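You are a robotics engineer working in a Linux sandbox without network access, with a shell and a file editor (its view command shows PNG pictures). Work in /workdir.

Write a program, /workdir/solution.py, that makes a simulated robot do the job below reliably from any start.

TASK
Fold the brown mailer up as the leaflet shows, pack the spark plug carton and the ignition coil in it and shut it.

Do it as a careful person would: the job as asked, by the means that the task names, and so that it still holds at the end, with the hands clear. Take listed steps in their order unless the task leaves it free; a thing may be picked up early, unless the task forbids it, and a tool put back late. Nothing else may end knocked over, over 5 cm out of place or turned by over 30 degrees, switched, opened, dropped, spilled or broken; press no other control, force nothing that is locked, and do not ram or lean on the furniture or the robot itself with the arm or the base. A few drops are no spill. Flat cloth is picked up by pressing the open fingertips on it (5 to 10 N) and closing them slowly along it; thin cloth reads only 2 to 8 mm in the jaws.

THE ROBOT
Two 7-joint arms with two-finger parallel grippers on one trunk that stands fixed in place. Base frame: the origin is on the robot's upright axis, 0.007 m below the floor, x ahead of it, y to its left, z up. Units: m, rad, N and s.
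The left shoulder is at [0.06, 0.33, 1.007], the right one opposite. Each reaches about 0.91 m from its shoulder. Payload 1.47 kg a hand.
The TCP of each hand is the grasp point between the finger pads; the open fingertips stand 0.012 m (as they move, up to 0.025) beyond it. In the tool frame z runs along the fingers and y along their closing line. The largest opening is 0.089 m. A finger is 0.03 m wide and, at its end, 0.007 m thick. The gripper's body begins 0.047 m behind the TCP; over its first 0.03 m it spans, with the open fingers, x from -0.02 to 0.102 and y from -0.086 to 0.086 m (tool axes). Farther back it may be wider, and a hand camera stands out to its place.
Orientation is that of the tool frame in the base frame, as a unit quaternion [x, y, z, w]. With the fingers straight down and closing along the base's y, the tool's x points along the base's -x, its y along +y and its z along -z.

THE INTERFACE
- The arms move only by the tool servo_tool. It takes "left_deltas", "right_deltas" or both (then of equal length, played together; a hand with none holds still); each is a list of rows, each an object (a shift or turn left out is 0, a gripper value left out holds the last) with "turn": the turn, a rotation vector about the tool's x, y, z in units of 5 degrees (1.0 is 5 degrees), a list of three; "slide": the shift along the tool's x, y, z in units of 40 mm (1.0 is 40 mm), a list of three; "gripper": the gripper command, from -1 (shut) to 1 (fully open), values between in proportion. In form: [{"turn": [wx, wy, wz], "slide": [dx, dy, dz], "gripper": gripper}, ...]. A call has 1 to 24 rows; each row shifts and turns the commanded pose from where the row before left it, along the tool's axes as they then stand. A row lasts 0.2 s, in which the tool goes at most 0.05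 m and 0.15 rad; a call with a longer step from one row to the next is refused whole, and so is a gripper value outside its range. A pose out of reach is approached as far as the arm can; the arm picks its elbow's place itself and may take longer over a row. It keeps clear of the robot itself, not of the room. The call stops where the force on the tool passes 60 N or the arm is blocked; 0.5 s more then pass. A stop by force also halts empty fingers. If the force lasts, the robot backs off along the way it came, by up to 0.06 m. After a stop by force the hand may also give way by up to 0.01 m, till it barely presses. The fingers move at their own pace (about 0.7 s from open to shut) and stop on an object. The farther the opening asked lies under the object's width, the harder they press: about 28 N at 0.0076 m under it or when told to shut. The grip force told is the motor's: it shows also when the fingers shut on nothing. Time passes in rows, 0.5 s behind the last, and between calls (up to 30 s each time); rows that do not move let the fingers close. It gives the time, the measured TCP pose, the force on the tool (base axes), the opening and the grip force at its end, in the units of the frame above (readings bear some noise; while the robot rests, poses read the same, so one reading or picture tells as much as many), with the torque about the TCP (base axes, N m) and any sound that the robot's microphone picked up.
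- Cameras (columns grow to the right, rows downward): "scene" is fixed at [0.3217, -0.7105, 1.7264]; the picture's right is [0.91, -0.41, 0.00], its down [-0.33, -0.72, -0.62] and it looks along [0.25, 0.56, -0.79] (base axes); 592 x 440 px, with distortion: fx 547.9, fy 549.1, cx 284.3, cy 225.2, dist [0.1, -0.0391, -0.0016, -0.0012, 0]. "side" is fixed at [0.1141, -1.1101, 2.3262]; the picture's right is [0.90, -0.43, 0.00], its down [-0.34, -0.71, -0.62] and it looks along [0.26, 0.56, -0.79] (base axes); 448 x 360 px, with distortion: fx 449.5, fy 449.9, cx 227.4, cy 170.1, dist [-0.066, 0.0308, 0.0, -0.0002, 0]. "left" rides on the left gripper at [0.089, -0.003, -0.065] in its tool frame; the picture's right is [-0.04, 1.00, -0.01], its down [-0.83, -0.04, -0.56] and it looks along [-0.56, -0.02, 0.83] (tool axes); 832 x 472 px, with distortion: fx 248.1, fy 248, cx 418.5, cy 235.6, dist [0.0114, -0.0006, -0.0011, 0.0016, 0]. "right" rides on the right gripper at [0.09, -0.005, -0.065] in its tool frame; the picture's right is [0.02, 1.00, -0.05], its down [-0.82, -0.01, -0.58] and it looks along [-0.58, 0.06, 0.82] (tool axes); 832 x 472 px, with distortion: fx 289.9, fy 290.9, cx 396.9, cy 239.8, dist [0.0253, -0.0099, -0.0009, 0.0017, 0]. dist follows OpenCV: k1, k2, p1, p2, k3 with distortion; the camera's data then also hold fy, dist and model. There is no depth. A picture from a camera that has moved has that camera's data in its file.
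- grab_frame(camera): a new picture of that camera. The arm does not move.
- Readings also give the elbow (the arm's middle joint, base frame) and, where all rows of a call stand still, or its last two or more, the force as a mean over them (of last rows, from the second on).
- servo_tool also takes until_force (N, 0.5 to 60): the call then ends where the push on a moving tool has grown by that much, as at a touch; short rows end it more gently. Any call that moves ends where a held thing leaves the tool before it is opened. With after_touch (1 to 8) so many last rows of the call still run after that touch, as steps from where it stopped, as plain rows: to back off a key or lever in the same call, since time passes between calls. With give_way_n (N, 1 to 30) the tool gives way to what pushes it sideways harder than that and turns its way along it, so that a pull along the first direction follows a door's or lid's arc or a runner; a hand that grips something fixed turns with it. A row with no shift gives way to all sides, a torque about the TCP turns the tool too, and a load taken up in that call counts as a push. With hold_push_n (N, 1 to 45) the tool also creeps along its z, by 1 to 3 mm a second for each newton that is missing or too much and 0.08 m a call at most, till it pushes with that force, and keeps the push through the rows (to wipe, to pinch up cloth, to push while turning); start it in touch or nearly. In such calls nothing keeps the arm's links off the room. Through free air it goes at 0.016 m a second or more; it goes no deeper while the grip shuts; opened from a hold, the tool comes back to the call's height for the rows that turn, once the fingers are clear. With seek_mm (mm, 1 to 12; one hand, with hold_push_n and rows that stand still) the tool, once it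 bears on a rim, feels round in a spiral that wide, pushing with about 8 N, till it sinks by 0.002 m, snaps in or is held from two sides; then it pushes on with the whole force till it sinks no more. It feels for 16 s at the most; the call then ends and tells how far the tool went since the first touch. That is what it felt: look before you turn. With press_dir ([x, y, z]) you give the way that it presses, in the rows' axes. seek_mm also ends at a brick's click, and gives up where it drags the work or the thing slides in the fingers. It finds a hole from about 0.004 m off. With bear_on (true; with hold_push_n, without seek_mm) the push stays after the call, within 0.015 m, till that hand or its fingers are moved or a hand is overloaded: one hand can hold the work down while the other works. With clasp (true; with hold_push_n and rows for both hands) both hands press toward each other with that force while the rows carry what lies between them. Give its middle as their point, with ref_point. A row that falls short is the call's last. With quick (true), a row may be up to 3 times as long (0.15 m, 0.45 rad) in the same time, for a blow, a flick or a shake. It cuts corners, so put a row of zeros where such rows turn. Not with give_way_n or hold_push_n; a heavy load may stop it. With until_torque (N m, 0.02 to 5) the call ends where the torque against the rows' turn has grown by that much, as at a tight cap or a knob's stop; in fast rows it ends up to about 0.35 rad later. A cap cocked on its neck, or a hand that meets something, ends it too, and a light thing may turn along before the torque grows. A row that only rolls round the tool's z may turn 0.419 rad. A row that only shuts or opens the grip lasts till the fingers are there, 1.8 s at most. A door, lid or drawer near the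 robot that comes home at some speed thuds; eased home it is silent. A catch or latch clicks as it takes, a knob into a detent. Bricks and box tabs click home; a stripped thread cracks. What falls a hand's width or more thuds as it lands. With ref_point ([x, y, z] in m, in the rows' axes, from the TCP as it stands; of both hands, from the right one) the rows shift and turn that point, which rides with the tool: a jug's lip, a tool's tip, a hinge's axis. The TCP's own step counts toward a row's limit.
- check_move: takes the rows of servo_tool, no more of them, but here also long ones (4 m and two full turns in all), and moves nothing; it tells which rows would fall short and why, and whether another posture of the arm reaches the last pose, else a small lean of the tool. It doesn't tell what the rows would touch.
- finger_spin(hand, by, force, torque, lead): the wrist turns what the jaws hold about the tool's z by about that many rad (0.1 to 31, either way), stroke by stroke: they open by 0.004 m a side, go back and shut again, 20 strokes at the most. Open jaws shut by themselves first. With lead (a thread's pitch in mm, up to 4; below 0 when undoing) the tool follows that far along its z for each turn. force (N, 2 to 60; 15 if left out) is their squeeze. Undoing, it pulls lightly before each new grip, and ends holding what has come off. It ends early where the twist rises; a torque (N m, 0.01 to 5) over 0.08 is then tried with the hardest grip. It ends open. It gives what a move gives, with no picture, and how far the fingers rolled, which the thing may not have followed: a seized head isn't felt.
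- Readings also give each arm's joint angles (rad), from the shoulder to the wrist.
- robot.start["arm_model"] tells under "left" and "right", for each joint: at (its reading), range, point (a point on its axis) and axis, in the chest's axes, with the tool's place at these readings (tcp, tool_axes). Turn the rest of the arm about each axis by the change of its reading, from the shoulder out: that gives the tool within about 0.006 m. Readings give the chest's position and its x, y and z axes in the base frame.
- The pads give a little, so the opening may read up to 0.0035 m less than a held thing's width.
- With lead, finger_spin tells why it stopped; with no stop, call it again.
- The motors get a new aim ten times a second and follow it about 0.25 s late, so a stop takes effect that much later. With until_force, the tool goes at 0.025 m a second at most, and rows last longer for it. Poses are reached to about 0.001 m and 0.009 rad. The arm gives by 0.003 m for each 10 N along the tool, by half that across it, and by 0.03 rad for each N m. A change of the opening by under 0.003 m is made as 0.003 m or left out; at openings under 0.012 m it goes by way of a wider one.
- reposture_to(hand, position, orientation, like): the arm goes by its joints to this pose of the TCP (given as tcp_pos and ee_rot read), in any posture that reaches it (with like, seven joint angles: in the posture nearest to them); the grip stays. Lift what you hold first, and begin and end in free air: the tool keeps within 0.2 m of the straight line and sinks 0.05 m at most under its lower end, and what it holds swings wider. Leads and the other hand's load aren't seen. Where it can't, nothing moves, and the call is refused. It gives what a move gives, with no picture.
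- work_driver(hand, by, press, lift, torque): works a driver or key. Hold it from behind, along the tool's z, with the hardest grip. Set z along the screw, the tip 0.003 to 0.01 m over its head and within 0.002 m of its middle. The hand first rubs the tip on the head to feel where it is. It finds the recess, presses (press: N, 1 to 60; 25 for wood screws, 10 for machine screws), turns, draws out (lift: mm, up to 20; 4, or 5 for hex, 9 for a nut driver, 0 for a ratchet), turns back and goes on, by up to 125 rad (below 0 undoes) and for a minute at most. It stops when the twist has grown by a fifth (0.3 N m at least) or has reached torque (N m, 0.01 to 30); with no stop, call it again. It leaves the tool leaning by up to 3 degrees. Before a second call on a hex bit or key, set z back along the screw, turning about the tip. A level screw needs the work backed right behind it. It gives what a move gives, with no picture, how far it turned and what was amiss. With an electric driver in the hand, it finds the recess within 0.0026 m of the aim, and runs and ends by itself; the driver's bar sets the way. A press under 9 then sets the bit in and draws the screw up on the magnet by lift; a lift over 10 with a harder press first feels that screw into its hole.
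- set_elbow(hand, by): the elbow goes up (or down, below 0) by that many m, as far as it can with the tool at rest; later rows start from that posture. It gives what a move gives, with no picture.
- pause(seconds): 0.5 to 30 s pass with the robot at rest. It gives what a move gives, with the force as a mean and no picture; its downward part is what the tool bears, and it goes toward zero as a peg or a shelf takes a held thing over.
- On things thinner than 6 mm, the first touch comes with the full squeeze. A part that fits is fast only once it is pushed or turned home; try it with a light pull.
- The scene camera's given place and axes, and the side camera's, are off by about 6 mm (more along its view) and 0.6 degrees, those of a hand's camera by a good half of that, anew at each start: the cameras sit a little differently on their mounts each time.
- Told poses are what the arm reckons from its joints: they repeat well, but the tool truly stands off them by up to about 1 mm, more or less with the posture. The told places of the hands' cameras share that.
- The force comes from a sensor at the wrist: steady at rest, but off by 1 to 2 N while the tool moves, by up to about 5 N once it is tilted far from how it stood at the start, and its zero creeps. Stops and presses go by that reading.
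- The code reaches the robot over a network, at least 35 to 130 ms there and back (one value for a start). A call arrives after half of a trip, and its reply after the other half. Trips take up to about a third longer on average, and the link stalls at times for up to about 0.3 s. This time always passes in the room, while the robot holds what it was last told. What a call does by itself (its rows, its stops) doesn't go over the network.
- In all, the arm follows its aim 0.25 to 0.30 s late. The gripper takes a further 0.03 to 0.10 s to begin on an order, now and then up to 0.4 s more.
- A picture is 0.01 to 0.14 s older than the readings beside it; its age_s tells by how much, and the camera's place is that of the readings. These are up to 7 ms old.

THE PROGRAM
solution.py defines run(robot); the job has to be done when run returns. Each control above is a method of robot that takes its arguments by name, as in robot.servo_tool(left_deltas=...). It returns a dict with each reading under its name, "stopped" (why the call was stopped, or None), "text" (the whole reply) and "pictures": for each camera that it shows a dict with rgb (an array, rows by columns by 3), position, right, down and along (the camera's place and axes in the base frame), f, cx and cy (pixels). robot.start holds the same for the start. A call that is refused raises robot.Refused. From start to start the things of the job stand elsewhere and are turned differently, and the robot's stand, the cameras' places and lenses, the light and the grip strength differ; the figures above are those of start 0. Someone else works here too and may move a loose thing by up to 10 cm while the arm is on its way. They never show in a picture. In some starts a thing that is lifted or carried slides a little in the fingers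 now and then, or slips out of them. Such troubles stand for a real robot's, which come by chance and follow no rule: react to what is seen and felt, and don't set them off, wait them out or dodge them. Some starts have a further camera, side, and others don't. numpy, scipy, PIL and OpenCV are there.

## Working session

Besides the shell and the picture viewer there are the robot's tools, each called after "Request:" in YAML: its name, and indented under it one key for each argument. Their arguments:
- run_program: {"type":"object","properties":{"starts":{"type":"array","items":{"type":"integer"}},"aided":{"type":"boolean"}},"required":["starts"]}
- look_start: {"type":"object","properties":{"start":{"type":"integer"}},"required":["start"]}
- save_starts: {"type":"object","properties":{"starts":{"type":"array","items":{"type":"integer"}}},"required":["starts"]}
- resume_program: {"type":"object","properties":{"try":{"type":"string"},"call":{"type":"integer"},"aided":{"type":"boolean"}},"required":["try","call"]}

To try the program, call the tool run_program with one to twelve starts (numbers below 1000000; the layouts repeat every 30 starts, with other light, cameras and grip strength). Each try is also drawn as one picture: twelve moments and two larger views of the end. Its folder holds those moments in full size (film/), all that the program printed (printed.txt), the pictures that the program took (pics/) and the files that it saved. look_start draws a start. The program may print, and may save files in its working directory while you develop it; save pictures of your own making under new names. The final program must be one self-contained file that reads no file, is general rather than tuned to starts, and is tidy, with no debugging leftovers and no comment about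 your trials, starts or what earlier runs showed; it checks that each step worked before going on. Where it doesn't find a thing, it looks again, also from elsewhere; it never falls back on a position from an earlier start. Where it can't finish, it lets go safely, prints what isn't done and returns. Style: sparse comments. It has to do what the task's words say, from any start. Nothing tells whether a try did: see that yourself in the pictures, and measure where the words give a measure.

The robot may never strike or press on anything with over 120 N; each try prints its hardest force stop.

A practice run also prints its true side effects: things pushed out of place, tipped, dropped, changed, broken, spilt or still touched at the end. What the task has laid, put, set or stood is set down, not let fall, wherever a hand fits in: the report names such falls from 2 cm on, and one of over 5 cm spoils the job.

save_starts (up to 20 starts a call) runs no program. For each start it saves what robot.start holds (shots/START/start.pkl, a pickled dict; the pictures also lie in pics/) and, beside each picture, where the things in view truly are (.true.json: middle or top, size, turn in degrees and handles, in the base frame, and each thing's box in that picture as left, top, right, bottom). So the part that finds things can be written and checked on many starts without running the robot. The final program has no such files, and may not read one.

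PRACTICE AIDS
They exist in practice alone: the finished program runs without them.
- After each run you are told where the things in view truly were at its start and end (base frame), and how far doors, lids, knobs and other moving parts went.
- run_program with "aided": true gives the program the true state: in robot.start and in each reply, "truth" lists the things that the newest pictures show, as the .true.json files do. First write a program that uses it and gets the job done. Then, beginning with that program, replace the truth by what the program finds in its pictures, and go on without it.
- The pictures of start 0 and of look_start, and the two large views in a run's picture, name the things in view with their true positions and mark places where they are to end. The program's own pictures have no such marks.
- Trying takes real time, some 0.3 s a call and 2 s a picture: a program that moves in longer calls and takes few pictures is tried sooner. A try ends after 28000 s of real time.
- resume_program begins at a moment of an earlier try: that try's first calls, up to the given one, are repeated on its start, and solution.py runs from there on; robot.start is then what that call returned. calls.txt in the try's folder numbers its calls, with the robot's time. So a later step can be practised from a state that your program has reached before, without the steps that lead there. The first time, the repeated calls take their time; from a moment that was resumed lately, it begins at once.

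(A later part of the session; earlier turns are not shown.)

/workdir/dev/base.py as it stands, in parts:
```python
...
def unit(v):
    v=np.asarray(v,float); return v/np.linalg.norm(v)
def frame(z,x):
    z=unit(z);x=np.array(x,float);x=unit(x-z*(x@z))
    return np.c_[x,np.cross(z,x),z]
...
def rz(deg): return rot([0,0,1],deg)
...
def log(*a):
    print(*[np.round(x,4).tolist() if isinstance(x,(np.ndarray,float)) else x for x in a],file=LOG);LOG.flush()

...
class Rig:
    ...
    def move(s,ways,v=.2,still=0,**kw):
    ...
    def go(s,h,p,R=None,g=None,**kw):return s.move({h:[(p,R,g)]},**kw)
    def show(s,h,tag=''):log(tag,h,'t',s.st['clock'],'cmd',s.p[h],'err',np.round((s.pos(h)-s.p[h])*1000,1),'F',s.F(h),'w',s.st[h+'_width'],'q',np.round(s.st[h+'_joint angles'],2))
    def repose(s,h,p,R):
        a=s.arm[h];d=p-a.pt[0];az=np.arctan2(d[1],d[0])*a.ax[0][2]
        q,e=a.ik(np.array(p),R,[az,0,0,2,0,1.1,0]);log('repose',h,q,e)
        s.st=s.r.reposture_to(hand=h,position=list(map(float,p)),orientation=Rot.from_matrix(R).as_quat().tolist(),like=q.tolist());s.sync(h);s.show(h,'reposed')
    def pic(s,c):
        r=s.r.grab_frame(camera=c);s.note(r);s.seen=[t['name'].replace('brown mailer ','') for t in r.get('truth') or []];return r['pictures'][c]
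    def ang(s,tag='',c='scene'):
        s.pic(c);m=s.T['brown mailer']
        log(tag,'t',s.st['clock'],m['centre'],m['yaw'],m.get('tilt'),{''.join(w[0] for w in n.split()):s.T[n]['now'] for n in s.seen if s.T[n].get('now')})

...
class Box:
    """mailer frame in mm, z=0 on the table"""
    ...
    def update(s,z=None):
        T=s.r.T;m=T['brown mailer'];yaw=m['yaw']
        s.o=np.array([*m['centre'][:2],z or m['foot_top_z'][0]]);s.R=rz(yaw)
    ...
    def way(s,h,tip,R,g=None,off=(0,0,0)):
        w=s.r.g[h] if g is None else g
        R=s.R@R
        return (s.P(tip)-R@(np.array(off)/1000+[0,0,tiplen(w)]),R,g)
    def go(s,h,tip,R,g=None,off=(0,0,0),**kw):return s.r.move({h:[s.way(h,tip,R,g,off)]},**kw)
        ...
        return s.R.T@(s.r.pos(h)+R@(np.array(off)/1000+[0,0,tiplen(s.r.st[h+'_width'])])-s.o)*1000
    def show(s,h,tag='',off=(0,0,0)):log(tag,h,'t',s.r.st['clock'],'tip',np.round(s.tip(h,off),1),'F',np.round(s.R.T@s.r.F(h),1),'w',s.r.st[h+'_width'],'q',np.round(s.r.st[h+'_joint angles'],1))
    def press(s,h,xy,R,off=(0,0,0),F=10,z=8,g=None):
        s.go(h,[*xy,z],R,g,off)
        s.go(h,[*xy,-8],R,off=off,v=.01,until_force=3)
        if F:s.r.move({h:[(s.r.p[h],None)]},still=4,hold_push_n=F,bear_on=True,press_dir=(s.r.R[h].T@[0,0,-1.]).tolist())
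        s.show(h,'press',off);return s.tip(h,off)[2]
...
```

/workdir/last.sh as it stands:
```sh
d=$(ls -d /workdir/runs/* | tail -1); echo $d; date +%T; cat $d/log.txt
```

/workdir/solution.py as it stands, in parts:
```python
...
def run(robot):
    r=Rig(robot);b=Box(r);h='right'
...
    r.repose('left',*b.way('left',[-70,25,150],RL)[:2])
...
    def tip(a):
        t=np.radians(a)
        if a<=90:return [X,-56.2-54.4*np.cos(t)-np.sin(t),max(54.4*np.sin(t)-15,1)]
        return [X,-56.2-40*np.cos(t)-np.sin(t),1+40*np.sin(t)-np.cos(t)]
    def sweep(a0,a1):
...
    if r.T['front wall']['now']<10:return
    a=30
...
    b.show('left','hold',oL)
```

```bash
cd /workdir; sh last.sh
```

```text
/workdir/runs/009_start12
05:07:33
repose right [0.3611, 0.4631, -0.0005, 1.5877, 0.0004, 1.0908, 1.5995] 0.0
reposed right t 5.3 cmd [0.6161, -0.1208, 0.9097] err [0.0, 0.0, 0.0] F [-0.4, -0.1, 0.2] w 0.0887 q [0.37, 0.46, -0.01, 1.58, 0.0, 1.09, 1.6]
press right t 9.1 tip [-0.3, 49.0, 1.7] F [-0.0, -0.1, 0.3] w 0.0 q [0.4, 0.7, -0.0, 1.7, 0.0, 0.8, 1.6]
drag right t 11.6 tip [29.4, 50.2, 1.7] F [-2.2, -0.4, 2.9] w 0.0 q [0.3, 0.7, -0.0, 1.7, 0.0, 0.8, 1.5]
   == (0, 4, 1) [0.0, 0.0, 1.0] -71.0
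press right t 16.4 tip [-0.0, 50.0, 1.6] F [0.3, -0.1, -0.6] w 0.0 q [0.1, 0.7, 0.2, 1.7, 0.3, 0.8, 1.3]
drag right t 19.3 tip [-28.9, 50.5, 1.5] F [2.6, -0.4, 3.3] w 0.0 q [0.2, 0.7, 0.2, 1.7, 0.3, 0.8, 1.3]
   == (20, 6, -1) [-1.0, 0.0, 1.0] -71.0
press right t 24.3 tip [0.1, 49.7, 1.4] F [0.5, -0.5, -1.1] w 0.0 q [-0.1, 0.8, 0.3, 1.5, 0.6, 1.1, 1.0]
drag right t 26.7 tip [28.7, 50.7, 1.4] F [-1.6, -0.5, 2.0] w 0.0 q [-0.2, 0.9, 0.3, 1.5, 0.6, 1.1, 0.9]
   == (45, 6, 1) [0.0, 0.0, 1.0] -71.0
press right t 31.7 tip [0.0, 50.7, 1.5] F [0.6, -0.0, -1.0] w 0.0 q [-0.1, 0.8, 0.3, 1.5, 0.6, 1.1, 1.0]
drag right t 34.4 tip [-27.5, 51.0, 1.3] F [3.1, -0.3, 2.2] w 0.0 q [-0.1, 0.8, 0.3, 1.6, 0.6, 1.0, 1.0]
   == (45, 6, -1) [0.0, 0.0, 1.0] -71.0
press right t 41.7 tip [214.9, 29.3, -0.9] F [0.0, -0.2, 0.4] w 0.0 q [0.0, 0.7, -0.1, 1.6, 0.1, 0.8, 1.2]
push right t 44.1 tip [181.0, 30.0, -0.8] F [0.3, 0.3, 0.0] w 0.0 q [0.1, 0.7, -0.1, 1.7, 0.1, 0.8, 1.2]
   == xface [-25.0, 1.0, 1.0] -72.0
press right t 51.4 tip [214.4, 29.8, -1.0] F [0.1, 0.3, 0.4] w 0.0 q [-0.1, 0.7, 0.2, 1.7, -0.2, 0.8, -0.2]
push right t 53.8 tip [184.3, 31.5, 1.2] F [2.9, -0.3, 4.1] w 0.0 q [-0.1, 0.7, 0.2, 1.7, -0.2, 0.8, -0.1]
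   == yface [-10.0, 1.0, 1.0] -72.0
press right t 58.9 tip [214.7, 30.5, -0.6] F [-0.2, -0.0, 0.5] w 0.0887 q [-0.1, 0.7, 0.2, 1.7, -0.1, 0.8, -0.1]
push right t 61.3 tip [182.8, 29.6, -0.6] F [0.7, 0.2, -0.5] w 0.0887 q [-0.0, 0.7, 0.2, 1.8, -0.1, 0.7, -0.1]
   == inner [-22.0, 2.0, 1.0] -73.0
```

```bash
cd /workdir; cat > dev/e2.py <<'E'
def run(robot):
    r=Rig(robot);b=Box(r);h='right'
    RL=frame([.6,0,-1],[-1,0,0]);RR=frame([0,0,-1],[0,1,0])
    r.repose(h,*b.way(h,[50,-125,150],RR)[:2])
    r.repose('left',*b.way('left',[-70,25,150],RL)[:2])
    oL=(15,0,0);o=(15,0,0);X=22
    r.move({'left':[b.way('left',[-35,25,12],RL,0,oL)],h:[b.way(h,[X,-118,8],RR,0,o)]},still=3)
    b.press('left',(-35,25),RL,oL,20)
    z0=b.press(h,(X,-118),RR,o,0)+.3
    b.go(h,[X,-113,z0],RR,off=o,v=.02,still=1)
    b.go(h,[X,-103,z0],RR,off=o,v=.004,until_force=5);b.show(h,'edge',o)
    y=b.tip(h,o)[1]
    for dy,dz in((1.5,0),(2,2),(2.5,4),(3.5,6),(5,9),(8,13)):
        b.go(h,[X,y+dy,z0+dz],RR,off=o,v=.02);b.show(h,'lift',o)
    r.ang('lift');r.pic(h)
    def tip(a):
        t=np.radians(a)
        if a<=90:return [X,-56.2-54.4*np.cos(t)-np.sin(t),max(54.4*np.sin(t)-15,1)]
        return [X,-56.2-40*np.cos(t)-np.sin(t),1+40*np.sin(t)-np.cos(t)]
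    def sweep(a0,a1):
        r.move({h:[b.way(h,tip(a),RR,None,o) for a in np.linspace(a0,a1,int(abs(a1-a0)/10)+2)[1:]]},still=4)
    if r.T['front wall']['now']<10:return
    a=30
    for k in (30,60,90,110,130,150,170):
        sweep(a,k);b.show(h,k,o);r.ang(k)
        a=max(3,k-80);sweep(k,a);b.show(h,'rel',o);r.ang('rel')
        if k in(110,170):r.st=robot.pause(seconds=15);r.ang('15s')
    b.show('left','hold',oL)
E
cat dev/base.py dev/e2.py > solution.py
```

```text
(no output)
```

Request:
run_program:
  starts: [12]
  aided: true

```text
start 12: the program ran to its end; ended at 28 s after 18 calls; force stops 0; side effects: rt box is still touched; picture: runs/010_start12/film.png
truly, at the start (base frame, m): brown mailer middle [0.568, -0.137, 0.748], turned -71.0 degrees; spark plug carton middle [0.516, 0.196, 0.76], turned 141.0 degrees; brown mailer inside top [0.572, -0.135, 0.749], turned -71.0 degrees; ignition coil middle [0.675, -0.449, 0.757], turned 144.0 degrees; brown mailer left front ear middle [0.455, -0.057, 0.748], turned to -0.0 degrees (shut 90.0, open 0.0); brown mailer left inner wall middle [0.512, 0.031, 0.748], turned to 0.0 degrees (shut 90.0, open 0.0); brown mailer left wall top middle [0.521, 0.003, 0.748], turned to 0.0 degrees (shut 90.0, open 0.0); brown mailer right front ear middle [0.526, -0.268, 0.748], turned to -0.0 degrees (shut 90.0, open 0.0); brown mailer front wall middle [0.489, -0.163, 0.748], turned to 0.0 degrees (shut 90.0, open 0.0); brown mailer left outer wall middle [0.531, -0.026, 0.748], turned to -0.0 degrees (shut 90.0, open 0.0); brown mailer right outer wall middle [0.605, -0.248, 0.748], turned to -0.0 degrees (shut 90.0, open 0.0); brown mailer right wall top middle [0.615, -0.276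, 0.748], turned to 0.0 degrees (shut 90.0, open 0.0); brown mailer right inner wall middle [0.624, -0.304, 0.748], turned to 0.0 degrees (shut 90.0, open 0.0); brown mailer left back ear middle [0.611, -0.005, 0.748], turned to 0.0 degrees (shut 90.0, open 0.0); brown mailer right back ear middle [0.681, -0.216, 0.748], turned to 0.0 degrees (shut 90.0, open 0.0); brown mailer back wall middle [0.647, -0.11, 0.748], turned to -0.0 degrees (shut 90.0, open 0.0)
truly, at the end (base frame, m): brown mailer middle [0.57, -0.137, 0.748], turned -71.0 degrees; spark plug carton middle [0.516, 0.196, 0.76], turned 141.0 degrees; brown mailer inside top [0.574, -0.136, 0.749], turned -71.0 degrees; ignition coil middle [0.675, -0.449, 0.757], turned 144.0 degrees; brown mailer front wall middle [0.492, -0.164, 0.748], turned to 0.9 degrees (shut 90.0, open 0.0); brown mailer back wall middle [0.65, -0.11, 0.748], turned to 0.0 degrees (shut 90.0, open 0.0); brown mailer left outer wall middle [0.533, -0.027, 0.748], turned to 0.0 degrees (shut 90.0, open 0.0); brown mailer left back ear middle [0.612, -0.006, 0.748], turned to 0.0 degrees (shut 90.0, open 0.0); brown mailer right front ear middle [0.529, -0.269, 0.748], turned to 0.0 degrees (shut 90.0, open 0.0); brown mailer left wall top middle [0.523, 0.002, 0.748], turned to -0.0 degrees (shut 90.0, open 0.0); brown mailer left front ear middle [0.457, -0.058, 0.748], turned to 0.0 degrees (shut 90.0, open 0.0); brown mailer left inner wall middle [0.513, 0.03, 0.748], turned to -0.0 degrees (shut 90.0, open 0.0); brown mailer lid middle [0.727, -0.084, 0.748], turned to -0.0 degrees (shut 90.0, open 0.0); brown mailer right outer wall middle [0.608, -0.248, 0.748], turned to 0.0 degrees (shut 90.0, open 0.0); brown mailer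 left lid wing middle [0.696, 0.011, 0.748], turned to 0.0 degrees (shut 90.0, open 0.0); brown mailer right back ear middle [0.684, -0.216, 0.748], turned to 0.0 degrees (shut 90.0, open 0.0)
truly, parts that move: brown mailer left front ear turns from 90 (shut) to 0 (open) degrees: -0 at the start, -0 to -0 on the way, 0 at the end; brown mailer left inner wall turns from 90 (shut) to 0 (open) degrees: 0 at the start, 0 to 0 on the way, -0 at the end; brown mailer left wall top turns from 90 (shut) to 0 (open) degrees: 0 at the start, 0 to 0 on the way, -0 at the end; brown mailer right front ear turns from 90 (shut) to 0 (open) degrees: -0 at the start, -0 to -0 on the way, 0 at the end; brown mailer front wall turns from 90 (shut) to 0 (open) degrees: 0 at the start, 0 to 2.9 on the way, 0.9 at the end; brown mailer left outer wall turns from 90 (shut) to 0 (open) degrees: -0 at the start, -0 to -0 on the way, 0 at the end; brown mailer right outer wall turns from 90 (shut) to 0 (open) degrees: -0 at the start, -0 to -0 on the way, 0 at the end; brown mailer right wall top turns from 90 (shut) to 0 (open) degrees: 0 at the start, 0 to 0 on the way, 0 at the end
```

```bash
cd /workdir; sh last.sh | sed 's/ q \[.*//'
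```

```text
/workdir/runs/010_start12
05:20:20
repose right [0.2534, -0.0938, 0.0002, 2.3203, 0.0, 0.9152, -0.0782] 0.0
reposed right t 3.5 cmd [0.4663, -0.2255, 0.9091] err [0.0, 0.0, 0.0] F [-0.7, -0.3, 0.2] w 0.0887
repose left [0.5945, 0.3801, -0.0006, 1.8738, 0.6521, 0.5354, 1.9875] 0.0
reposed left t 9.2 cmd [0.567, -0.0567, 0.9078] err [0.0, 0.0, 0.0] F [-0.2, 0.1, -0.2] w 0.0887
press left t 15.6 tip [-34.9, 25.5, 1.4] F [-10.2, -6.8, 20.7] w 0.0
press right t 18.5 tip [20.8, -119.9, -0.7] F [0.1, -0.1, 0.2] w 0.0
edge right t 21.2 tip [22.2, -110.6, -0.4] F [-0.2, -0.5, 0.2] w 0.0
lift right t 22.1 tip [22.4, -110.2, -0.7] F [-0.1, -2.5, 0.7] w 0.0
lift right t 22.9 tip [23.0, -109.4, 0.8] F [0.7, -3.6, 0.0] w 0.0
lift right t 23.7 tip [23.3, -108.9, 2.1] F [0.5, -3.4, -0.9] w 0.0
lift right t 25.4 tip [22.8, -107.5, 3.9] F [-0.1, -0.1, -0.1] w 0.0
lift right t 27.0 tip [22.8, -104.7, 8.0] F [-0.2, -0.2, 0.1] w 0.0
lift right t 28.0 tip [22.2, -102.3, 11.7] F [-0.1, -0.3, -0.1] w 0.0
lift t 28.0 [0.57, -0.137, 0.748] -71.0 0 {'fw': 0.9}
```

```bash
cd /workdir; python3 - <<'E'
s=open('dev/base.py').read()
s=s.replace("press_dir=(s.r.R[h].T@[0,0,-1.]).tolist())","press_dir=(s.r.R[h].T@unit(np.r_[.3*unit(np.array([.06,.33 if h=='left' else -.33])-s.r.p[h][:2]),-1])).tolist())")
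s=s.replace("'w',s.r.st[h+'_width'],'q',np.round(s.r.st[h+'_joint angles'],1))","'w',s.r.st[h+'_width'])")
s=s.replace(";log('repose',h,q,e)","")
open('dev/base.py','w').write(s)
s=open('dev/e2.py').read()
s=s.replace("((1.5,0),(2,2),(2.5,4),(3.5,6),(5,9),(8,13))","((2,0),(3,1),(3.5,2),(4,3),(4.5,4),(5,5),(6,7),(8,10))").replace("off=o,v=.02);b.show(h,'lift',o)","off=o,v=.02,still=2);b.show(h,'lift',o)")
open('dev/e2.py','w').write(s)
E
cat dev/base.py dev/e2.py > solution.py
```

```text
(no output)
```

Request:
run_program:
  starts: [12]
  aided: true

```text
start 12: the program ran to its end; ended at 32 s after 20 calls; force stops 0; side effects: rt box is still touched; rt box front is still touched; picture: runs/011_start12/film.png
truly, at the start (base frame, m): brown mailer middle [0.568, -0.137, 0.748], turned -71.0 degrees; spark plug carton middle [0.516, 0.196, 0.76], turned 141.0 degrees; brown mailer inside top [0.572, -0.135, 0.749], turned -71.0 degrees; ignition coil middle [0.675, -0.449, 0.757], turned 144.0 degrees; brown mailer left front ear middle [0.455, -0.057, 0.748], turned to -0.0 degrees (shut 90.0, open 0.0); brown mailer left inner wall middle [0.512, 0.031, 0.748], turned to 0.0 degrees (shut 90.0, open 0.0); brown mailer left wall top middle [0.521, 0.003, 0.748], turned to 0.0 degrees (shut 90.0, open 0.0); brown mailer right front ear middle [0.526, -0.268, 0.748], turned to -0.0 degrees (shut 90.0, open 0.0); brown mailer front wall middle [0.489, -0.163, 0.748], turned to 0.0 degrees (shut 90.0, open 0.0); brown mailer left outer wall middle [0.531, -0.026, 0.748], turned to -0.0 degrees (shut 90.0, open 0.0); brown mailer right outer wall middle [0.605, -0.248, 0.748], turned to -0.0 degrees (shut 90.0, open 0.0); brown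 mailer right wall top middle [0.615, -0.276, 0.748], turned to 0.0 degrees (shut 90.0, open 0.0); brown mailer right inner wall middle [0.624, -0.304, 0.748], turned to 0.0 degrees (shut 90.0, open 0.0); brown mailer left back ear middle [0.611, -0.005, 0.748], turned to 0.0 degrees (shut 90.0, open 0.0); brown mailer right back ear middle [0.681, -0.216, 0.748], turned to 0.0 degrees (shut 90.0, open 0.0); brown mailer back wall middle [0.647, -0.11, 0.748], turned to -0.0 degrees (shut 90.0, open 0.0)
truly, at the end (base frame, m): brown mailer middle [0.57, -0.136, 0.748], turned -71.0 degrees; spark plug carton middle [0.516, 0.196, 0.76], turned 141.0 degrees; brown mailer inside top [0.574, -0.135, 0.749], turned -71.0 degrees; ignition coil middle [0.675, -0.449, 0.757], turned 144.0 degrees; brown mailer front wall middle [0.492, -0.164, 0.751], turned to 6.9 degrees (shut 90.0, open 0.0); brown mailer back wall middle [0.649, -0.108, 0.748], turned to 0.0 degrees (shut 90.0, open 0.0); brown mailer left outer wall middle [0.531, -0.026, 0.748], turned to 0.0 degrees (shut 90.0, open 0.0); brown mailer left back ear middle [0.611, -0.004, 0.748], turned to 0.0 degrees (shut 90.0, open 0.0); brown mailer right front ear middle [0.53, -0.268, 0.751], turned to 0.0 degrees (shut 90.0, open 0.0); brown mailer left wall top middle [0.521, 0.003, 0.748], turned to -0.0 degrees (shut 90.0, open 0.0); brown mailer left front ear middle [0.456, -0.058, 0.751], turned to 0.0 degrees (shut 90.0, open 0.0); brown mailer left inner wall middle [0.512, 0.031, 0.748], turned to -0.0 degrees (shut 90.0, open 0.0); brown mailer lid middle [0.727, -0.081, 0.748], turned to -0.0 degrees (shut 90.0, open 0.0); brown mailer right outer wall middle [0.609, -0.246, 0.748], turned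 to 0.0 degrees (shut 90.0, open 0.0); brown mailer left lid wing middle [0.695, 0.014, 0.748], turned to 0.0 degrees (shut 90.0, open 0.0); brown mailer right back ear middle [0.685, -0.214, 0.748], turned to 0.0 degrees (shut 90.0, open 0.0)
truly, parts that move: brown mailer left front ear turns from 90 (shut) to 0 (open) degrees: -0 at the start, -0 to -0 on the way, 0 at the end; brown mailer left inner wall turns from 90 (shut) to 0 (open) degrees: 0 at the start, 0 to 0 on the way, -0 at the end; brown mailer left wall top turns from 90 (shut) to 0 (open) degrees: 0 at the start, 0 to 0 on the way, -0 at the end; brown mailer right front ear turns from 90 (shut) to 0 (open) degrees: -0 at the start, -0 to -0 on the way, 0 at the end; brown mailer front wall turns from 90 (shut) to 0 (open) degrees: 0 at the start, 0 to 6.9 on the way, 6.9 at the end; brown mailer left outer wall turns from 90 (shut) to 0 (open) degrees: -0 at the start, -0 to -0 on the way, 0 at the end; brown mailer right outer wall turns from 90 (shut) to 0 (open) degrees: -0 at the start, -0 to -0 on the way, 0 at the end; brown mailer right wall top turns from 90 (shut) to 0 (open) degrees: 0 at the start, 0 to 0 on the way, 0 at the end
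```

```bash
cd /workdir; sh last.sh | sed 's/ q \[.*//'
```

```text
/workdir/runs/011_start12
05:23:08
reposed right t 3.5 cmd [0.4663, -0.2255, 0.9091] err [0.0, 0.0, 0.0] F [-0.7, -0.3, 0.2] w 0.0887
reposed left t 9.2 cmd [0.567, -0.0567, 0.9078] err [0.0, 0.0, 0.0] F [-0.2, 0.1, -0.2] w 0.0887
press left t 15.6 tip [-35.4, 25.1, 1.4] F [-2.6, -3.0, 20.6] w 0.0
press right t 18.5 tip [21.5, -119.6, -0.7] F [-0.2, -0.2, 0.1] w 0.0
edge right t 21.7 tip [21.6, -111.0, -0.3] F [0.1, 0.3, -0.2] w 0.0
lift right t 22.9 tip [21.8, -111.1, -0.8] F [-1.1, -5.2, 3.1] w 0.0
lift right t 24.2 tip [21.8, -111.0, -0.8] F [-0.5, -5.4, 1.1] w 0.0
lift right t 25.4 tip [21.9, -110.9, -0.3] F [-0.6, -4.8, -0.4] w 0.0
lift right t 26.6 tip [22.6, -110.1, 0.5] F [-0.3, -4.6, 0.0] w 0.0
lift right t 27.8 tip [22.7, -110.1, 0.5] F [0.1, -6.3, -0.1] w 0.0
lift right t 29.1 tip [22.7, -109.8, 1.8] F [0.1, -6.2, -0.8] w 0.0
lift right t 30.3 tip [22.9, -109.5, 3.4] F [0.7, -7.4, -0.4] w 0.0
lift right t 31.5 tip [23.7, -107.7, 6.1] F [1.2, -6.9, -1.1] w 0.0
lift t 31.5 [0.57, -0.136, 0.748] -71.0 0 {'fw': 6.9}
```

```bash
cd /workdir; cat > dev/e3.py <<'E'
def run(robot):
    r=Rig(robot);log(list(robot.start));r.pic('scene');b=Box(r);h='right'
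    RL=frame([.6,0,-1],[-1,0,0]);RR=frame([0,0,-1],[0,1,0])
    oL=(15,0,0);o=(15,0,0);X=22
    for y,z in((-103,11),(-102,13)):
        b.go(h,[X,y,z],RR,off=o,v=.02,still=2);b.show(h,'lift',o)
    r.ang('lift');r.pic(h)
    def tip(a):
        t=np.radians(a)
        if a<=90:return [X,-56.2-54.4*np.cos(t)-np.sin(t),max(54.4*np.sin(t)-15,1)]
        return [X,-56.2-40*np.cos(t)-np.sin(t),1+40*np.sin(t)-np.cos(t)]
    def sweep(a0,a1):
        r.move({h:[b.way(h,tip(a),RR,None,o) for a in np.linspace(a0,a1,int(abs(a1-a0)/10)+2)[1:]]},still=4)
    if r.T['front wall']['now']<10:return
    a=30
    for k in (30,60,90,110,130,150,170):
        sweep(a,k);b.show(h,k,o);r.ang(k)
        a=max(3,k-80);sweep(k,a);b.show(h,'rel',o);r.ang('rel')
        if k in(110,170):r.st=robot.pause(seconds=15);r.ang('15s')
    b.show('left','hold',oL)
E
cat dev/base.py dev/e3.py > solution.py
```

```text
(no output)
```

Request:
resume_program:
  try: "011_start12"
  call: 19
  aided: true

```text
start 12: the program ran to its end; ended at 35 s after 5 calls; force stops 0; side effects: rt box is still touched; picture: runs/012_start12/film.png
truly, at the start (base frame, m): brown mailer middle [0.568, -0.137, 0.748], turned -71.0 degrees; spark plug carton middle [0.516, 0.196, 0.76], turned 141.0 degrees; brown mailer inside top [0.572, -0.135, 0.749], turned -71.0 degrees; ignition coil middle [0.675, -0.449, 0.757], turned 144.0 degrees; brown mailer left front ear middle [0.455, -0.057, 0.748], turned to -0.0 degrees (shut 90.0, open 0.0); brown mailer left inner wall middle [0.512, 0.031, 0.748], turned to 0.0 degrees (shut 90.0, open 0.0); brown mailer left wall top middle [0.521, 0.003, 0.748], turned to 0.0 degrees (shut 90.0, open 0.0); brown mailer right front ear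 middle [0.526, -0.268, 0.748], turned to -0.0 degrees (shut 90.0, open 0.0); brown mailer front wall middle [0.489, -0.163, 0.748], turned to 0.0 degrees (shut 90.0, open 0.0); brown mailer left outer wall middle [0.531, -0.026, 0.748], turned to -0.0 degrees (shut 90.0, open 0.0); brown mailer right outer wall middle [0.605, -0.248, 0.748], turned to -0.0 degrees (shut 90.0, open 0.0); brown mailer right wall top middle [0.615, -0.276, 0.748], turned to 0.0 degrees (shut 90.0, open 0.0); brown mailer right inner wall middle [0.624, -0.304, 0.748], turned to 0.0 degrees (shut 90.0, open 0.0); brown mailer left back ear middle [0.611, -0.005, 0.748], turned to 0.0 degrees (shut 90.0, open 0.0); brown mailer right back ear middle [0.681, -0.216, 0.748], turned to 0.0 degrees (shut 90.0, open 0.0); brown mailer back wall middle [0.647, -0.11, 0.748], turned to -0.0 degrees (shut 90.0, open 0.0)
truly, at the end (base frame, m): brown mailer middle [0.572, -0.135, 0.748], turned -70.0 degrees; spark plug carton middle [0.516, 0.196, 0.76], turned 141.0 degrees; brown mailer inside top [0.576, -0.134, 0.749], turned -70.0 degrees; ignition coil middle [0.675, -0.449, 0.757], turned 144.0 degrees; brown mailer front wall middle [0.494, -0.163, 0.748], turned to 0.1 degrees (shut 90.0, open 0.0); brown mailer back wall middle [0.651, -0.107, 0.748], turned to 0.0 degrees (shut 90.0, open 0.0); brown mailer left outer wall middle [0.532, -0.025, 0.748], turned to 0.0 degrees (shut 90.0, open 0.0); brown mailer left back ear middle [0.611, -0.002, 0.748], turned to 0.0 degrees (shut 90.0, open 0.0); brown mailer right front ear middle [0.533, -0.268, 0.748], turned to 0.0 degrees (shut 90.0, open 0.0); brown mailer left wall top middle [0.522, 0.003, 0.748], turned to 0.0 degrees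 (shut 90.0, open 0.0); brown mailer left front ear middle [0.457, -0.058, 0.748], turned to 0.0 degrees (shut 90.0, open 0.0); brown mailer left inner wall middle [0.512, 0.031, 0.748], turned to 0.0 degrees (shut 90.0, open 0.0); brown mailer lid middle [0.728, -0.079, 0.748], turned to -0.0 degrees (shut 90.0, open 0.0); brown mailer right outer wall middle [0.612, -0.245, 0.748], turned to 0.1 degrees (shut 90.0, open 0.0); brown mailer left lid wing middle [0.695, 0.016, 0.748], turned to 0.0 degrees (shut 90.0, open 0.0); brown mailer right back ear middle [0.687, -0.212, 0.748], turned to 0.0 degrees (shut 90.0, open 0.0)
truly, parts that move: brown mailer left front ear turns from 90 (shut) to 0 (open) degrees: -0 at the start, -0 to -0 on the way, 0 at the end; brown mailer left inner wall turns from 90 (shut) to 0 (open) degrees: 0 at the start, 0 to 0 on the way, 0 at the end; brown mailer left wall top turns from 90 (shut) to 0 (open) degrees: 0 at the start, 0 to 0 on the way, 0 at the end; brown mailer right front ear turns from 90 (shut) to 0 (open) degrees: -0 at the start, -0 to -0 on the way, 0 at the end; brown mailer front wall turns from 90 (shut) to 0 (open) degrees: 0 at the start, 0 to 6.9 on the way, 0.1 at the end; brown mailer left outer wall turns from 90 (shut) to 0 (open) degrees: -0 at the start, -0 to -0 on the way, 0 at the end; brown mailer right outer wall turns from 90 (shut) to 0 (open) degrees: -0 at the start, -0 to 0.1 on the way, 0.1 at the end; brown mailer right wall top turns from 90 (shut) to 0 (open) degrees: 0 at the start, 0 to 0 on the way, 0 at the end
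```

```bash
cd /workdir; sh last.sh | sed 's/ q \[.*//'
```

```text
/workdir/runs/012_start12
05:24:58
['stopped', 'text', 'clock', 'left_tcp_pos', 'left_ee_rot', 'left_wrist_force', 'left_still pressing with', 'left_wrist_torque', 'left_width', 'left_grip_force', 'left_joint angles', 'left_elbow', 'right_tcp_pos', 'right_ee_rot', 'right_wrist_force', 'right_wrist_torque', 'right_width', 'right_grip_force', 'right_joint angles', 'right_elbow', 'chest position', 'chest axes', 'taken', 'truth', 'pictures', 'arm_model']
lift right t 33.3 tip [20.6, -97.9, 14.8] F [0.0, -0.2, -0.4] w 0.0
lift right t 34.5 tip [20.7, -97.0, 16.2] F [0.1, -0.1, 0.0] w 0.0
lift t 34.5 [0.572, -0.135, 0.748] -70.0 0 {'fw': 0.1, 'row': 0.1}
```

```bash
cd /workdir; cat > dev/e2.py <<'E'
def run(robot):
    r=Rig(robot);b=Box(r);h='right'
    RL=frame([.6,0,-1],[-1,0,0]);RV=frame([0,0,-1],[0,1,0])
    r.repose(h,*b.way(h,[0,200,150],RV)[:2])
    RP=frame([0,-.04,-1],[1,0,0]);o=(0,-44.4,0)
    b.go(h,[0,280,60],RP,None,o)
    z=b.press(h,(0,280),RP,o,0)
    b.go(h,[0,170,z+.3],RP,off=o,v=.02,until_force=10);b.show(h,'push',o)
    r.go(h,r.p[h]+[0,0,.05]);r.ang('pushed');b.update()
    if b.o[0]>.49:return
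    r.repose(h,*b.way(h,[50,-135,60],RV)[:2])
    r.repose('left',*b.way('left',[-70,25,150],RL)[:2])
    oL=(15,0,0);o=(15,0,0);X=26
    b.go('left',[-50,25,12],RL,0,oL,still=3)
    b.press('left',(-50,25),RL,oL,20)
    def way(a):
        t=np.radians(a);k=np.radians(np.clip(25-(a-20)*.5,0,25));R=frame([0,np.sin(k),-np.cos(k)],[0,1,0])
        if a<=90:p=np.array([X,-56.2-54.4*np.cos(t)-1.2*np.sin(t),54.4*np.sin(t)])+R[:,2]*14
        else:p=[X,-56.2-40*np.cos(t)-np.sin(t),1+40*np.sin(t)-np.cos(t)]
        return b.way(h,p,R,0,o)
    def sweep(a0,a1):
        r.move({h:[way(a) for a in np.linspace(a0,a1,int(abs(a1-a0)/10)+2)[1:]]},still=4)
    p,R,_=way(0)
    r.go(h,p+b.R@[0,-.02,.04],R,0,still=2);r.go(h,p+b.R@[0,-.02,0],R,0,until_force=8);b.show(h,'free',o);r.show(h)
    r.go(h,p+b.R@[0,.003,0],R,0,until_force=8)
    a=0
    for k in (10,20,30,60,90,110,130,150,170):
        sweep(a,k);b.show(h,k,o);r.ang(k)
        if k==20 and r.T['front wall']['now']<10:return
        a=max(0,k-80);sweep(k,a);b.show(h,'rel',o);r.ang('rel')
        if k in(110,170):r.st=robot.pause(seconds=15);r.ang('15s')
    b.show('left','hold',oL)
E
cat dev/base.py dev/e2.py > solution.py
```

```text
(no output)
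```

Request:
run_program:
  starts: [12]
  aided: true

```text
start 12: the program crashed; ended at 0 s after 1 calls; force stops 0; side effects: none; picture: runs/013_start12/film.png
truly, at the start (base frame, m): brown mailer middle [0.568, -0.137, 0.748], turned -71.0 degrees; spark plug carton middle [0.516, 0.196, 0.76], turned 141.0 degrees; brown mailer inside top [0.572, -0.135, 0.749], turned -71.0 degrees; ignition coil middle [0.675, -0.449, 0.757], turned 144.0 degrees; brown mailer left front ear middle [0.455, -0.057, 0.748], turned to -0.0 degrees (shut 90.0, open 0.0); brown mailer left inner wall middle [0.512, 0.031, 0.748], turned to 0.0 degrees (shut 90.0, open 0.0); brown mailer left wall top middle [0.521, 0.003, 0.748], turned to 0.0 degrees (shut 90.0, open 0.0); brown mailer right front ear middle [0.526, -0.268, 0.748], turned to -0.0 degrees (shut 90.0, open 0.0); brown mailer front wall middle [0.489, -0.163, 0.748], turned to 0.0 degrees (shut 90.0, open 0.0); brown mailer left outer wall middle [0.531, -0.026, 0.748], turned to -0.0 degrees (shut 90.0, open 0.0); brown mailer right outer wall middle [0.605, -0.248, 0.748], turned to -0.0 degrees (shut 90.0, open 0.0); brown mailer right wall top middle [0.615, -0.276, 0.748], turned to 0.0 degrees (shut 90.0, open 0.0); brown mailer right inner wall middle [0.624, -0.304, 0.748], turned to 0.0 degrees (shut 90.0, open 0.0); brown mailer left back ear middle [0.611, -0.005, 0.748], turned to 0.0 degrees (shut 90.0, open 0.0); brown mailer right back ear middle [0.681, -0.216, 0.748], turned to 0.0 degrees (shut 90.0, open 0.0); brown mailer back wall middle [0.647, -0.11, 0.748], turned to -0.0 degrees (shut 90.0, open 0.0)
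truly, at the end (base frame, m): brown mailer middle [0.568, -0.137, 0.748], turned -71.0 degrees; spark plug carton middle [0.516, 0.196, 0.76], turned 141.0 degrees; brown mailer inside top [0.572, -0.135, 0.749], turned -71.0 degrees; ignition coil middle [0.675, -0.449, 0.757], turned 144.0 degrees; brown mailer left front ear middle [0.455, -0.057, 0.748], turned to -0.0 degrees (shut 90.0, open 0.0); brown mailer left inner wall middle [0.512, 0.031, 0.748], turned to 0.0 degrees (shut 90.0, open 0.0); brown mailer left wall top middle [0.521, 0.003, 0.748], turned to 0.0 degrees (shut 90.0, open 0.0); brown mailer right front ear middle [0.526, -0.268, 0.748], turned to -0.0 degrees (shut 90.0, open 0.0); brown mailer front wall middle [0.489, -0.163, 0.748], turned to 0.0 degrees (shut 90.0, open 0.0); brown mailer left outer wall middle [0.531, -0.026, 0.748], turned to -0.0 degrees (shut 90.0, open 0.0); brown mailer right outer wall middle [0.605, -0.248, 0.748], turned to -0.0 degrees (shut 90.0, open 0.0); brown mailer right wall top middle [0.615, -0.276, 0.748], turned to 0.0 degrees (shut 90.0, open 0.0); brown mailer right inner wall middle [0.624, -0.304, 0.748], turned to 0.0 degrees (shut 90.0, open 0.0); brown mailer left back ear middle [0.611, -0.005, 0.748], turned to 0.0 degrees (shut 90.0, open 0.0); brown mailer right back ear middle [0.681, -0.216, 0.748], turned to 0.0 degrees (shut 90.0, open 0.0); brown mailer back wall middle [0.647, -0.11, 0.748], turned to -0.0 degrees (shut 90.0, open 0.0)
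truly, parts that move: brown mailer left front ear turns from 90 (shut) to 0 (open) degrees: -0 at the start, -0 to -0 on the way, -0 at the end; brown mailer left inner wall turns from 90 (shut) to 0 (open) degrees: 0 at the start, 0 to 0 on the way, 0 at the end; brown mailer left wall top turns from 90 (shut) to 0 (open) degrees: 0 at the start, 0 to 0 on the way, 0 at the end; brown mailer right front ear turns from 90 (shut) to 0 (open) degrees: -0 at the start, -0 to -0 on the way, -0 at the end; brown mailer front wall turns from 90 (shut) to 0 (open) degrees: 0 at the start, 0 to 0 on the way, 0 at the end; brown mailer left outer wall turns from 90 (shut) to 0 (open) degrees: -0 at the start, -0 to -0 on the way, -0 at the end; brown mailer right outer wall turns from 90 (shut) to 0 (open) degrees: -0 at the start, -0 to -0 on the way, -0 at the end; brown mailer right wall top turns from 90 (shut) to 0 (open) degrees: 0 at the start, 0 to 0 on the way, 0 at the end
Traceback (most recent call last):
  File "solution.py", line 126, in run
    r.repose(h,*b.way(h,[0,200,150],RV)[:2])
    ~~~~~~~~^^^^^^^^^^^^^^^^^^^^^^^^^^^^^^^^
  File "solution.py", line 86, in repose
    s.st=s.r.reposture_to(hand=h,position=list(map(float,p)),orientation=Rot.from_matrix(R).as_quat().tolist(),like=q.tolist());s.sync(h);s.show(h,'reposed')
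         ~~~~~~~~~~~~~~~~^^^^^^^^^^^^^^^^^^^^^^^^^^^^^^^^^^^^^^^^^^^^^^^^^^^^^^^^^^^^^^^^^^^^^^^^^^^^^^^^^^^^^^^^^^^^^^^^^^^^^^
Refused: it found no way there; nothing moved
```

```bash
cd /workdir; sh last.sh
```

```text
/workdir/runs/013_start12
05:25:59
```

```bash
cd /workdir; sed -i 's/r.repose(h,\*b.way(h,\[0,200,150\],RV)\[:2\])/r.repose(h,*b.way(h,[50,-125,150],RV)[:2])/; s/r.repose(h,\*b.way(h,\[50,-135,60\],RV)\[:2\])/b.go(h,[50,-135,60],RV)/' dev/e2.py; cat dev/base.py dev/e2.py > solution.py
```

```text
(no output)
```

Request:
run_program:
  starts: [12]
  aided: true

```text
start 12: the program ran to its end; ended at 19 s after 8 calls; force stops 0; side effects: none; picture: runs/014_start12/film.png
truly, at the start (base frame, m): brown mailer middle [0.568, -0.137, 0.748], turned -71.0 degrees; spark plug carton middle [0.516, 0.196, 0.76], turned 141.0 degrees; brown mailer inside top [0.572, -0.135, 0.749], turned -71.0 degrees; ignition coil middle [0.675, -0.449, 0.757], turned 144.0 degrees; brown mailer left front ear middle [0.455, -0.057, 0.748], turned to -0.0 degrees (shut 90.0, open 0.0); brown mailer left inner wall middle [0.512, 0.031, 0.748], turned to 0.0 degrees (shut 90.0, open 0.0); brown mailer left wall top middle [0.521, 0.003, 0.748], turned to 0.0 degrees (shut 90.0, open 0.0); brown mailer right front ear middle [0.526, -0.268, 0.748], turned to -0.0 degrees (shut 90.0, open 0.0); brown mailer front wall middle [0.489, -0.163, 0.748], turned to 0.0 degrees (shut 90.0, open 0.0); brown mailer left outer wall middle [0.531, -0.026, 0.748], turned to -0.0 degrees (shut 90.0, open 0.0); brown mailer right outer wall middle [0.605, -0.248, 0.748], turned to -0.0 degrees (shut 90.0, open 0.0); brown mailer right wall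 top middle [0.615, -0.276, 0.748], turned to 0.0 degrees (shut 90.0, open 0.0); brown mailer right inner wall middle [0.624, -0.304, 0.748], turned to 0.0 degrees (shut 90.0, open 0.0); brown mailer left back ear middle [0.611, -0.005, 0.748], turned to 0.0 degrees (shut 90.0, open 0.0); brown mailer right back ear middle [0.681, -0.216, 0.748], turned to 0.0 degrees (shut 90.0, open 0.0); brown mailer back wall middle [0.647, -0.11, 0.748], turned to -0.0 degrees (shut 90.0, open 0.0)
truly, at the end (base frame, m): brown mailer middle [0.568, -0.137, 0.748], turned -71.0 degrees; spark plug carton middle [0.516, 0.196, 0.76], turned 141.0 degrees; brown mailer inside top [0.572, -0.135, 0.749], turned -71.0 degrees; ignition coil middle [0.675, -0.449, 0.757], turned 144.0 degrees; brown mailer back wall middle [0.647, -0.11, 0.748], turned to -0.0 degrees (shut 90.0, open 0.0); brown mailer right back ear middle [0.681, -0.216, 0.748], turned to 0.0 degrees (shut 90.0, open 0.0); brown mailer right outer wall middle [0.605, -0.248, 0.748], turned to -0.0 degrees (shut 90.0, open 0.0); brown mailer lid middle [0.725, -0.084, 0.748], turned to -0.0 degrees (shut 90.0, open 0.0); brown mailer right lid wing middle [0.758, -0.178, 0.748], turned to 0.0 degrees (shut 90.0, open 0.0); brown mailer right wall top middle [0.615, -0.276, 0.748], turned to 0.0 degrees (shut 90.0, open 0.0); brown mailer left back ear middle [0.611, -0.005, 0.748], turned to 0.0 degrees (shut 90.0, open 0.0); brown mailer right inner wall middle [0.624, -0.304, 0.748], turned to 0.0 degrees (shut 90.0, open 0.0); brown mailer front wall middle [0.489, -0.163, 0.748], turned to 0.0 degrees (shut 90.0, open 0.0); brown mailer right front ear middle [0.526, -0.268, 0.748], turned to -0.0 degrees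 (shut 90.0, open 0.0); brown mailer left outer wall middle [0.531, -0.026, 0.748], turned to -0.0 degrees (shut 90.0, open 0.0); brown mailer left lid wing middle [0.695, 0.011, 0.748], turned to 0.0 degrees (shut 90.0, open 0.0)
truly, parts that move: brown mailer left front ear turns from 90 (shut) to 0 (open) degrees: -0 at the start, -0 to -0 on the way, -0 at the end; brown mailer left inner wall turns from 90 (shut) to 0 (open) degrees: 0 at the start, 0 to 0 on the way, 0 at the end; brown mailer left wall top turns from 90 (shut) to 0 (open) degrees: 0 at the start, 0 to 0 on the way, 0 at the end; brown mailer right front ear turns from 90 (shut) to 0 (open) degrees: -0 at the start, -0 to -0 on the way, -0 at the end; brown mailer front wall turns from 90 (shut) to 0 (open) degrees: 0 at the start, 0 to 0 on the way, 0 at the end; brown mailer left outer wall turns from 90 (shut) to 0 (open) degrees: -0 at the start, -0 to -0 on the way, -0 at the end; brown mailer right outer wall turns from 90 (shut) to 0 (open) degrees: -0 at the start, -0 to -0 on the way, -0 at the end; brown mailer right wall top turns from 90 (shut) to 0 (open) degrees: 0 at the start, 0 to 0 on the way, 0 at the end
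```

```bash
cd /workdir; sh last.sh
```

```text
/workdir/runs/014_start12
05:31:20
reposed right t 3.5 cmd [0.4663, -0.2255, 0.9091] err [0.0, 0.0, 0.0] F [-0.7, -0.3, 0.2] w 0.0887 q [0.28, -0.09, -0.03, 2.32, -0.0, 0.91, -0.08]
  ! ['right hand out of reach, approached as far as the arm can: row 10 (row 10: the arm is stretched; short by 0.008 m and 0.035 rad)']
press right t 11.2 tip [-4.9, 210.5, 7.5] F [-0.2, -0.2, 0.3] w 0.0887
push right t 18.0 tip [27.2, 106.7, 23.3] F [-0.0, -0.3, -0.1] w 0.0887
pushed t 19.1 [0.568, -0.137, 0.748] -71.0 0 {}
```

```bash
cd /workdir; python3 - <<'E'
s=open('dev/e2.py').read()
i=s.index("    r.repose(h,*b.way(h,[50,-125");j=s.index("    oL=(15,0,0)")
s=s[:i]+'''    r.repose(h,*b.way(h,[170,60,150],RV)[:2]);r.repose('left',*b.way('left',[-170,60,150],RV)[:2])
    o=(-15,0,0);S={'left':-1,'right':1};z={}
    r.move({k:[b.way(k,[175*S[k],60,20],RV,0,o)] for k in S},still=3)
    for k in S:z[k]=b.press(k,(175*S[k],60),RV,o,0)+.3
    r.move({k:[b.way(k,[175*S[k],53,z[k]],RV,0,o)] for k in S})
    o0=b.o.copy();W={k:[] for k in S}
    for f in (.25,.5,.75,1):
        b.o=o0+f*np.array([-.108,0.01,0]);b.R=rz(-71-22.4*f)
        for k in S:W[k].append(b.way(k,[175*S[k],53,z[k]],RV,0,o))
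    r.move(W,v=.025,until_force=15)
    for k in S:b.show(k,'pushed',o)
    r.move({k:[(r.p[k]+[0,0,.06],None)] for k in S});r.ang('pushed');b.update()
    if b.o[0]>.48:return
    r.move({h:[b.way(h,[50,-135,60],RV)],'left':[b.way('left',[-70,25,80],RL)]})
'''+s[j:]
open('dev/e2.py','w').write(s)
E
cat dev/base.py dev/e2.py > solution.py
```

```text
(no output)
```

Request:
run_program:
  starts: [12]
  aided: true

```text
start 12: the program ran to its end; ended at 126 s after 60 calls; force stops 0; side effects: rt box is still touched; picture: runs/015_start12/film.png
truly, at the start (base frame, m): brown mailer middle [0.568, -0.137, 0.748], turned -71.0 degrees; spark plug carton middle [0.516, 0.196, 0.76], turned 141.0 degrees; brown mailer inside top [0.572, -0.135, 0.749], turned -71.0 degrees; ignition coil middle [0.675, -0.449, 0.757], turned 144.0 degrees; brown mailer left front ear middle [0.455, -0.057, 0.748], turned to -0.0 degrees (shut 90.0, open 0.0); brown mailer left inner wall middle [0.512, 0.031, 0.748], turned to 0.0 degrees (shut 90.0, open 0.0); brown mailer left wall top middle [0.521, 0.003, 0.748], turned to 0.0 degrees (shut 90.0, open 0.0); brown mailer right front ear middle [0.526, -0.268, 0.748], turned to -0.0 degrees (shut 90.0, open 0.0); brown mailer front wall middle [0.489, -0.163, 0.748], turned to 0.0 degrees (shut 90.0, open 0.0); brown mailer left outer wall middle [0.531, -0.026, 0.748], turned to -0.0 degrees (shut 90.0, open 0.0); brown mailer right outer wall middle [0.605, -0.248, 0.748], turned to -0.0 degrees (shut 90.0, open 0.0); brown mailer right wall top middle [0.615, -0.276, 0.748], turned to 0.0 degrees (shut 90.0, open 0.0); brown mailer right inner wall middle [0.624, -0.304, 0.748], turned to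 0.0 degrees (shut 90.0, open 0.0); brown mailer left back ear middle [0.611, -0.005, 0.748], turned to 0.0 degrees (shut 90.0, open 0.0); brown mailer right back ear middle [0.681, -0.216, 0.748], turned to 0.0 degrees (shut 90.0, open 0.0); brown mailer back wall middle [0.647, -0.11, 0.748], turned to -0.0 degrees (shut 90.0, open 0.0)
truly, at the end (base frame, m): brown mailer middle [0.468, -0.135, 0.748], turned -93.0 degrees; spark plug carton middle [0.516, 0.196, 0.76], turned 141.0 degrees; brown mailer inside top [0.472, -0.135, 0.749], turned -93.0 degrees; ignition coil middle [0.675, -0.449, 0.757], turned 144.0 degrees; brown mailer front wall middle [0.409, -0.132, 0.775], turned to 83.9 degrees (shut 90.0, open 0.0); brown mailer left outer wall middle [0.474, -0.018, 0.748], turned to 0.0 degrees (shut 90.0, open 0.0); brown mailer back wall middle [0.552, -0.139, 0.748], turned to 0.0 degrees (shut 90.0, open 0.0); brown mailer left back ear middle [0.556, -0.028, 0.748], turned to 0.0 degrees (shut 90.0, open 0.0); brown mailer right front ear middle [0.391, -0.238, 0.772], turned to -32.2 degrees (shut 90.0, open 0.0); brown mailer left wall top middle [0.476, 0.012, 0.748], turned to -0.0 degrees (shut 90.0, open 0.0); brown mailer left front ear middle [0.402, -0.024, 0.772], turned to -32.2 degrees (shut 90.0, open 0.0); brown mailer left inner wall middle [0.477, 0.042, 0.748], turned to 0.0 degrees (shut 90.0, open 0.0); brown mailer right outer wall middle [0.462, -0.252, 0.748], turned to 0.0 degrees (shut 90.0, open 0.0); brown mailer lid middle [0.634, -0.143, 0.748], turned to -0.0 degrees (shut 90.0, open 0.0); brown mailer left lid wing middle [0.64, -0.044, 0.748], turned to 0.0 degrees (shut 90.0, open 0.0); brown mailer right wall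 top middle [0.461, -0.282, 0.748], turned to -0.0 degrees (shut 90.0, open 0.0)
truly, parts that move: brown mailer left front ear turns from 90 (shut) to 0 (open) degrees: -0 at the start, -64.5 to -0 on the way, -32.2 at the end; brown mailer left inner wall turns from 90 (shut) to 0 (open) degrees: 0 at the start, 0 to 0 on the way, 0 at the end; brown mailer left wall top turns from 90 (shut) to 0 (open) degrees: 0 at the start, 0 to 0 on the way, -0 at the end; brown mailer right front ear turns from 90 (shut) to 0 (open) degrees: -0 at the start, -64.5 to -0 on the way, -32.2 at the end; brown mailer front wall turns from 90 (shut) to 0 (open) degrees: 0 at the start, -0.8 to 158.6 on the way, 83.9 at the end; brown mailer left outer wall turns from 90 (shut) to 0 (open) degrees: -0 at the start, -0 to -0 on the way, 0 at the end; brown mailer right outer wall turns from 90 (shut) to 0 (open) degrees: -0 at the start, -0 to -0 on the way, 0 at the end; brown mailer right wall top turns from 90 (shut) to 0 (open) degrees: 0 at the start, 0 to 0 on the way, -0 at the end
```

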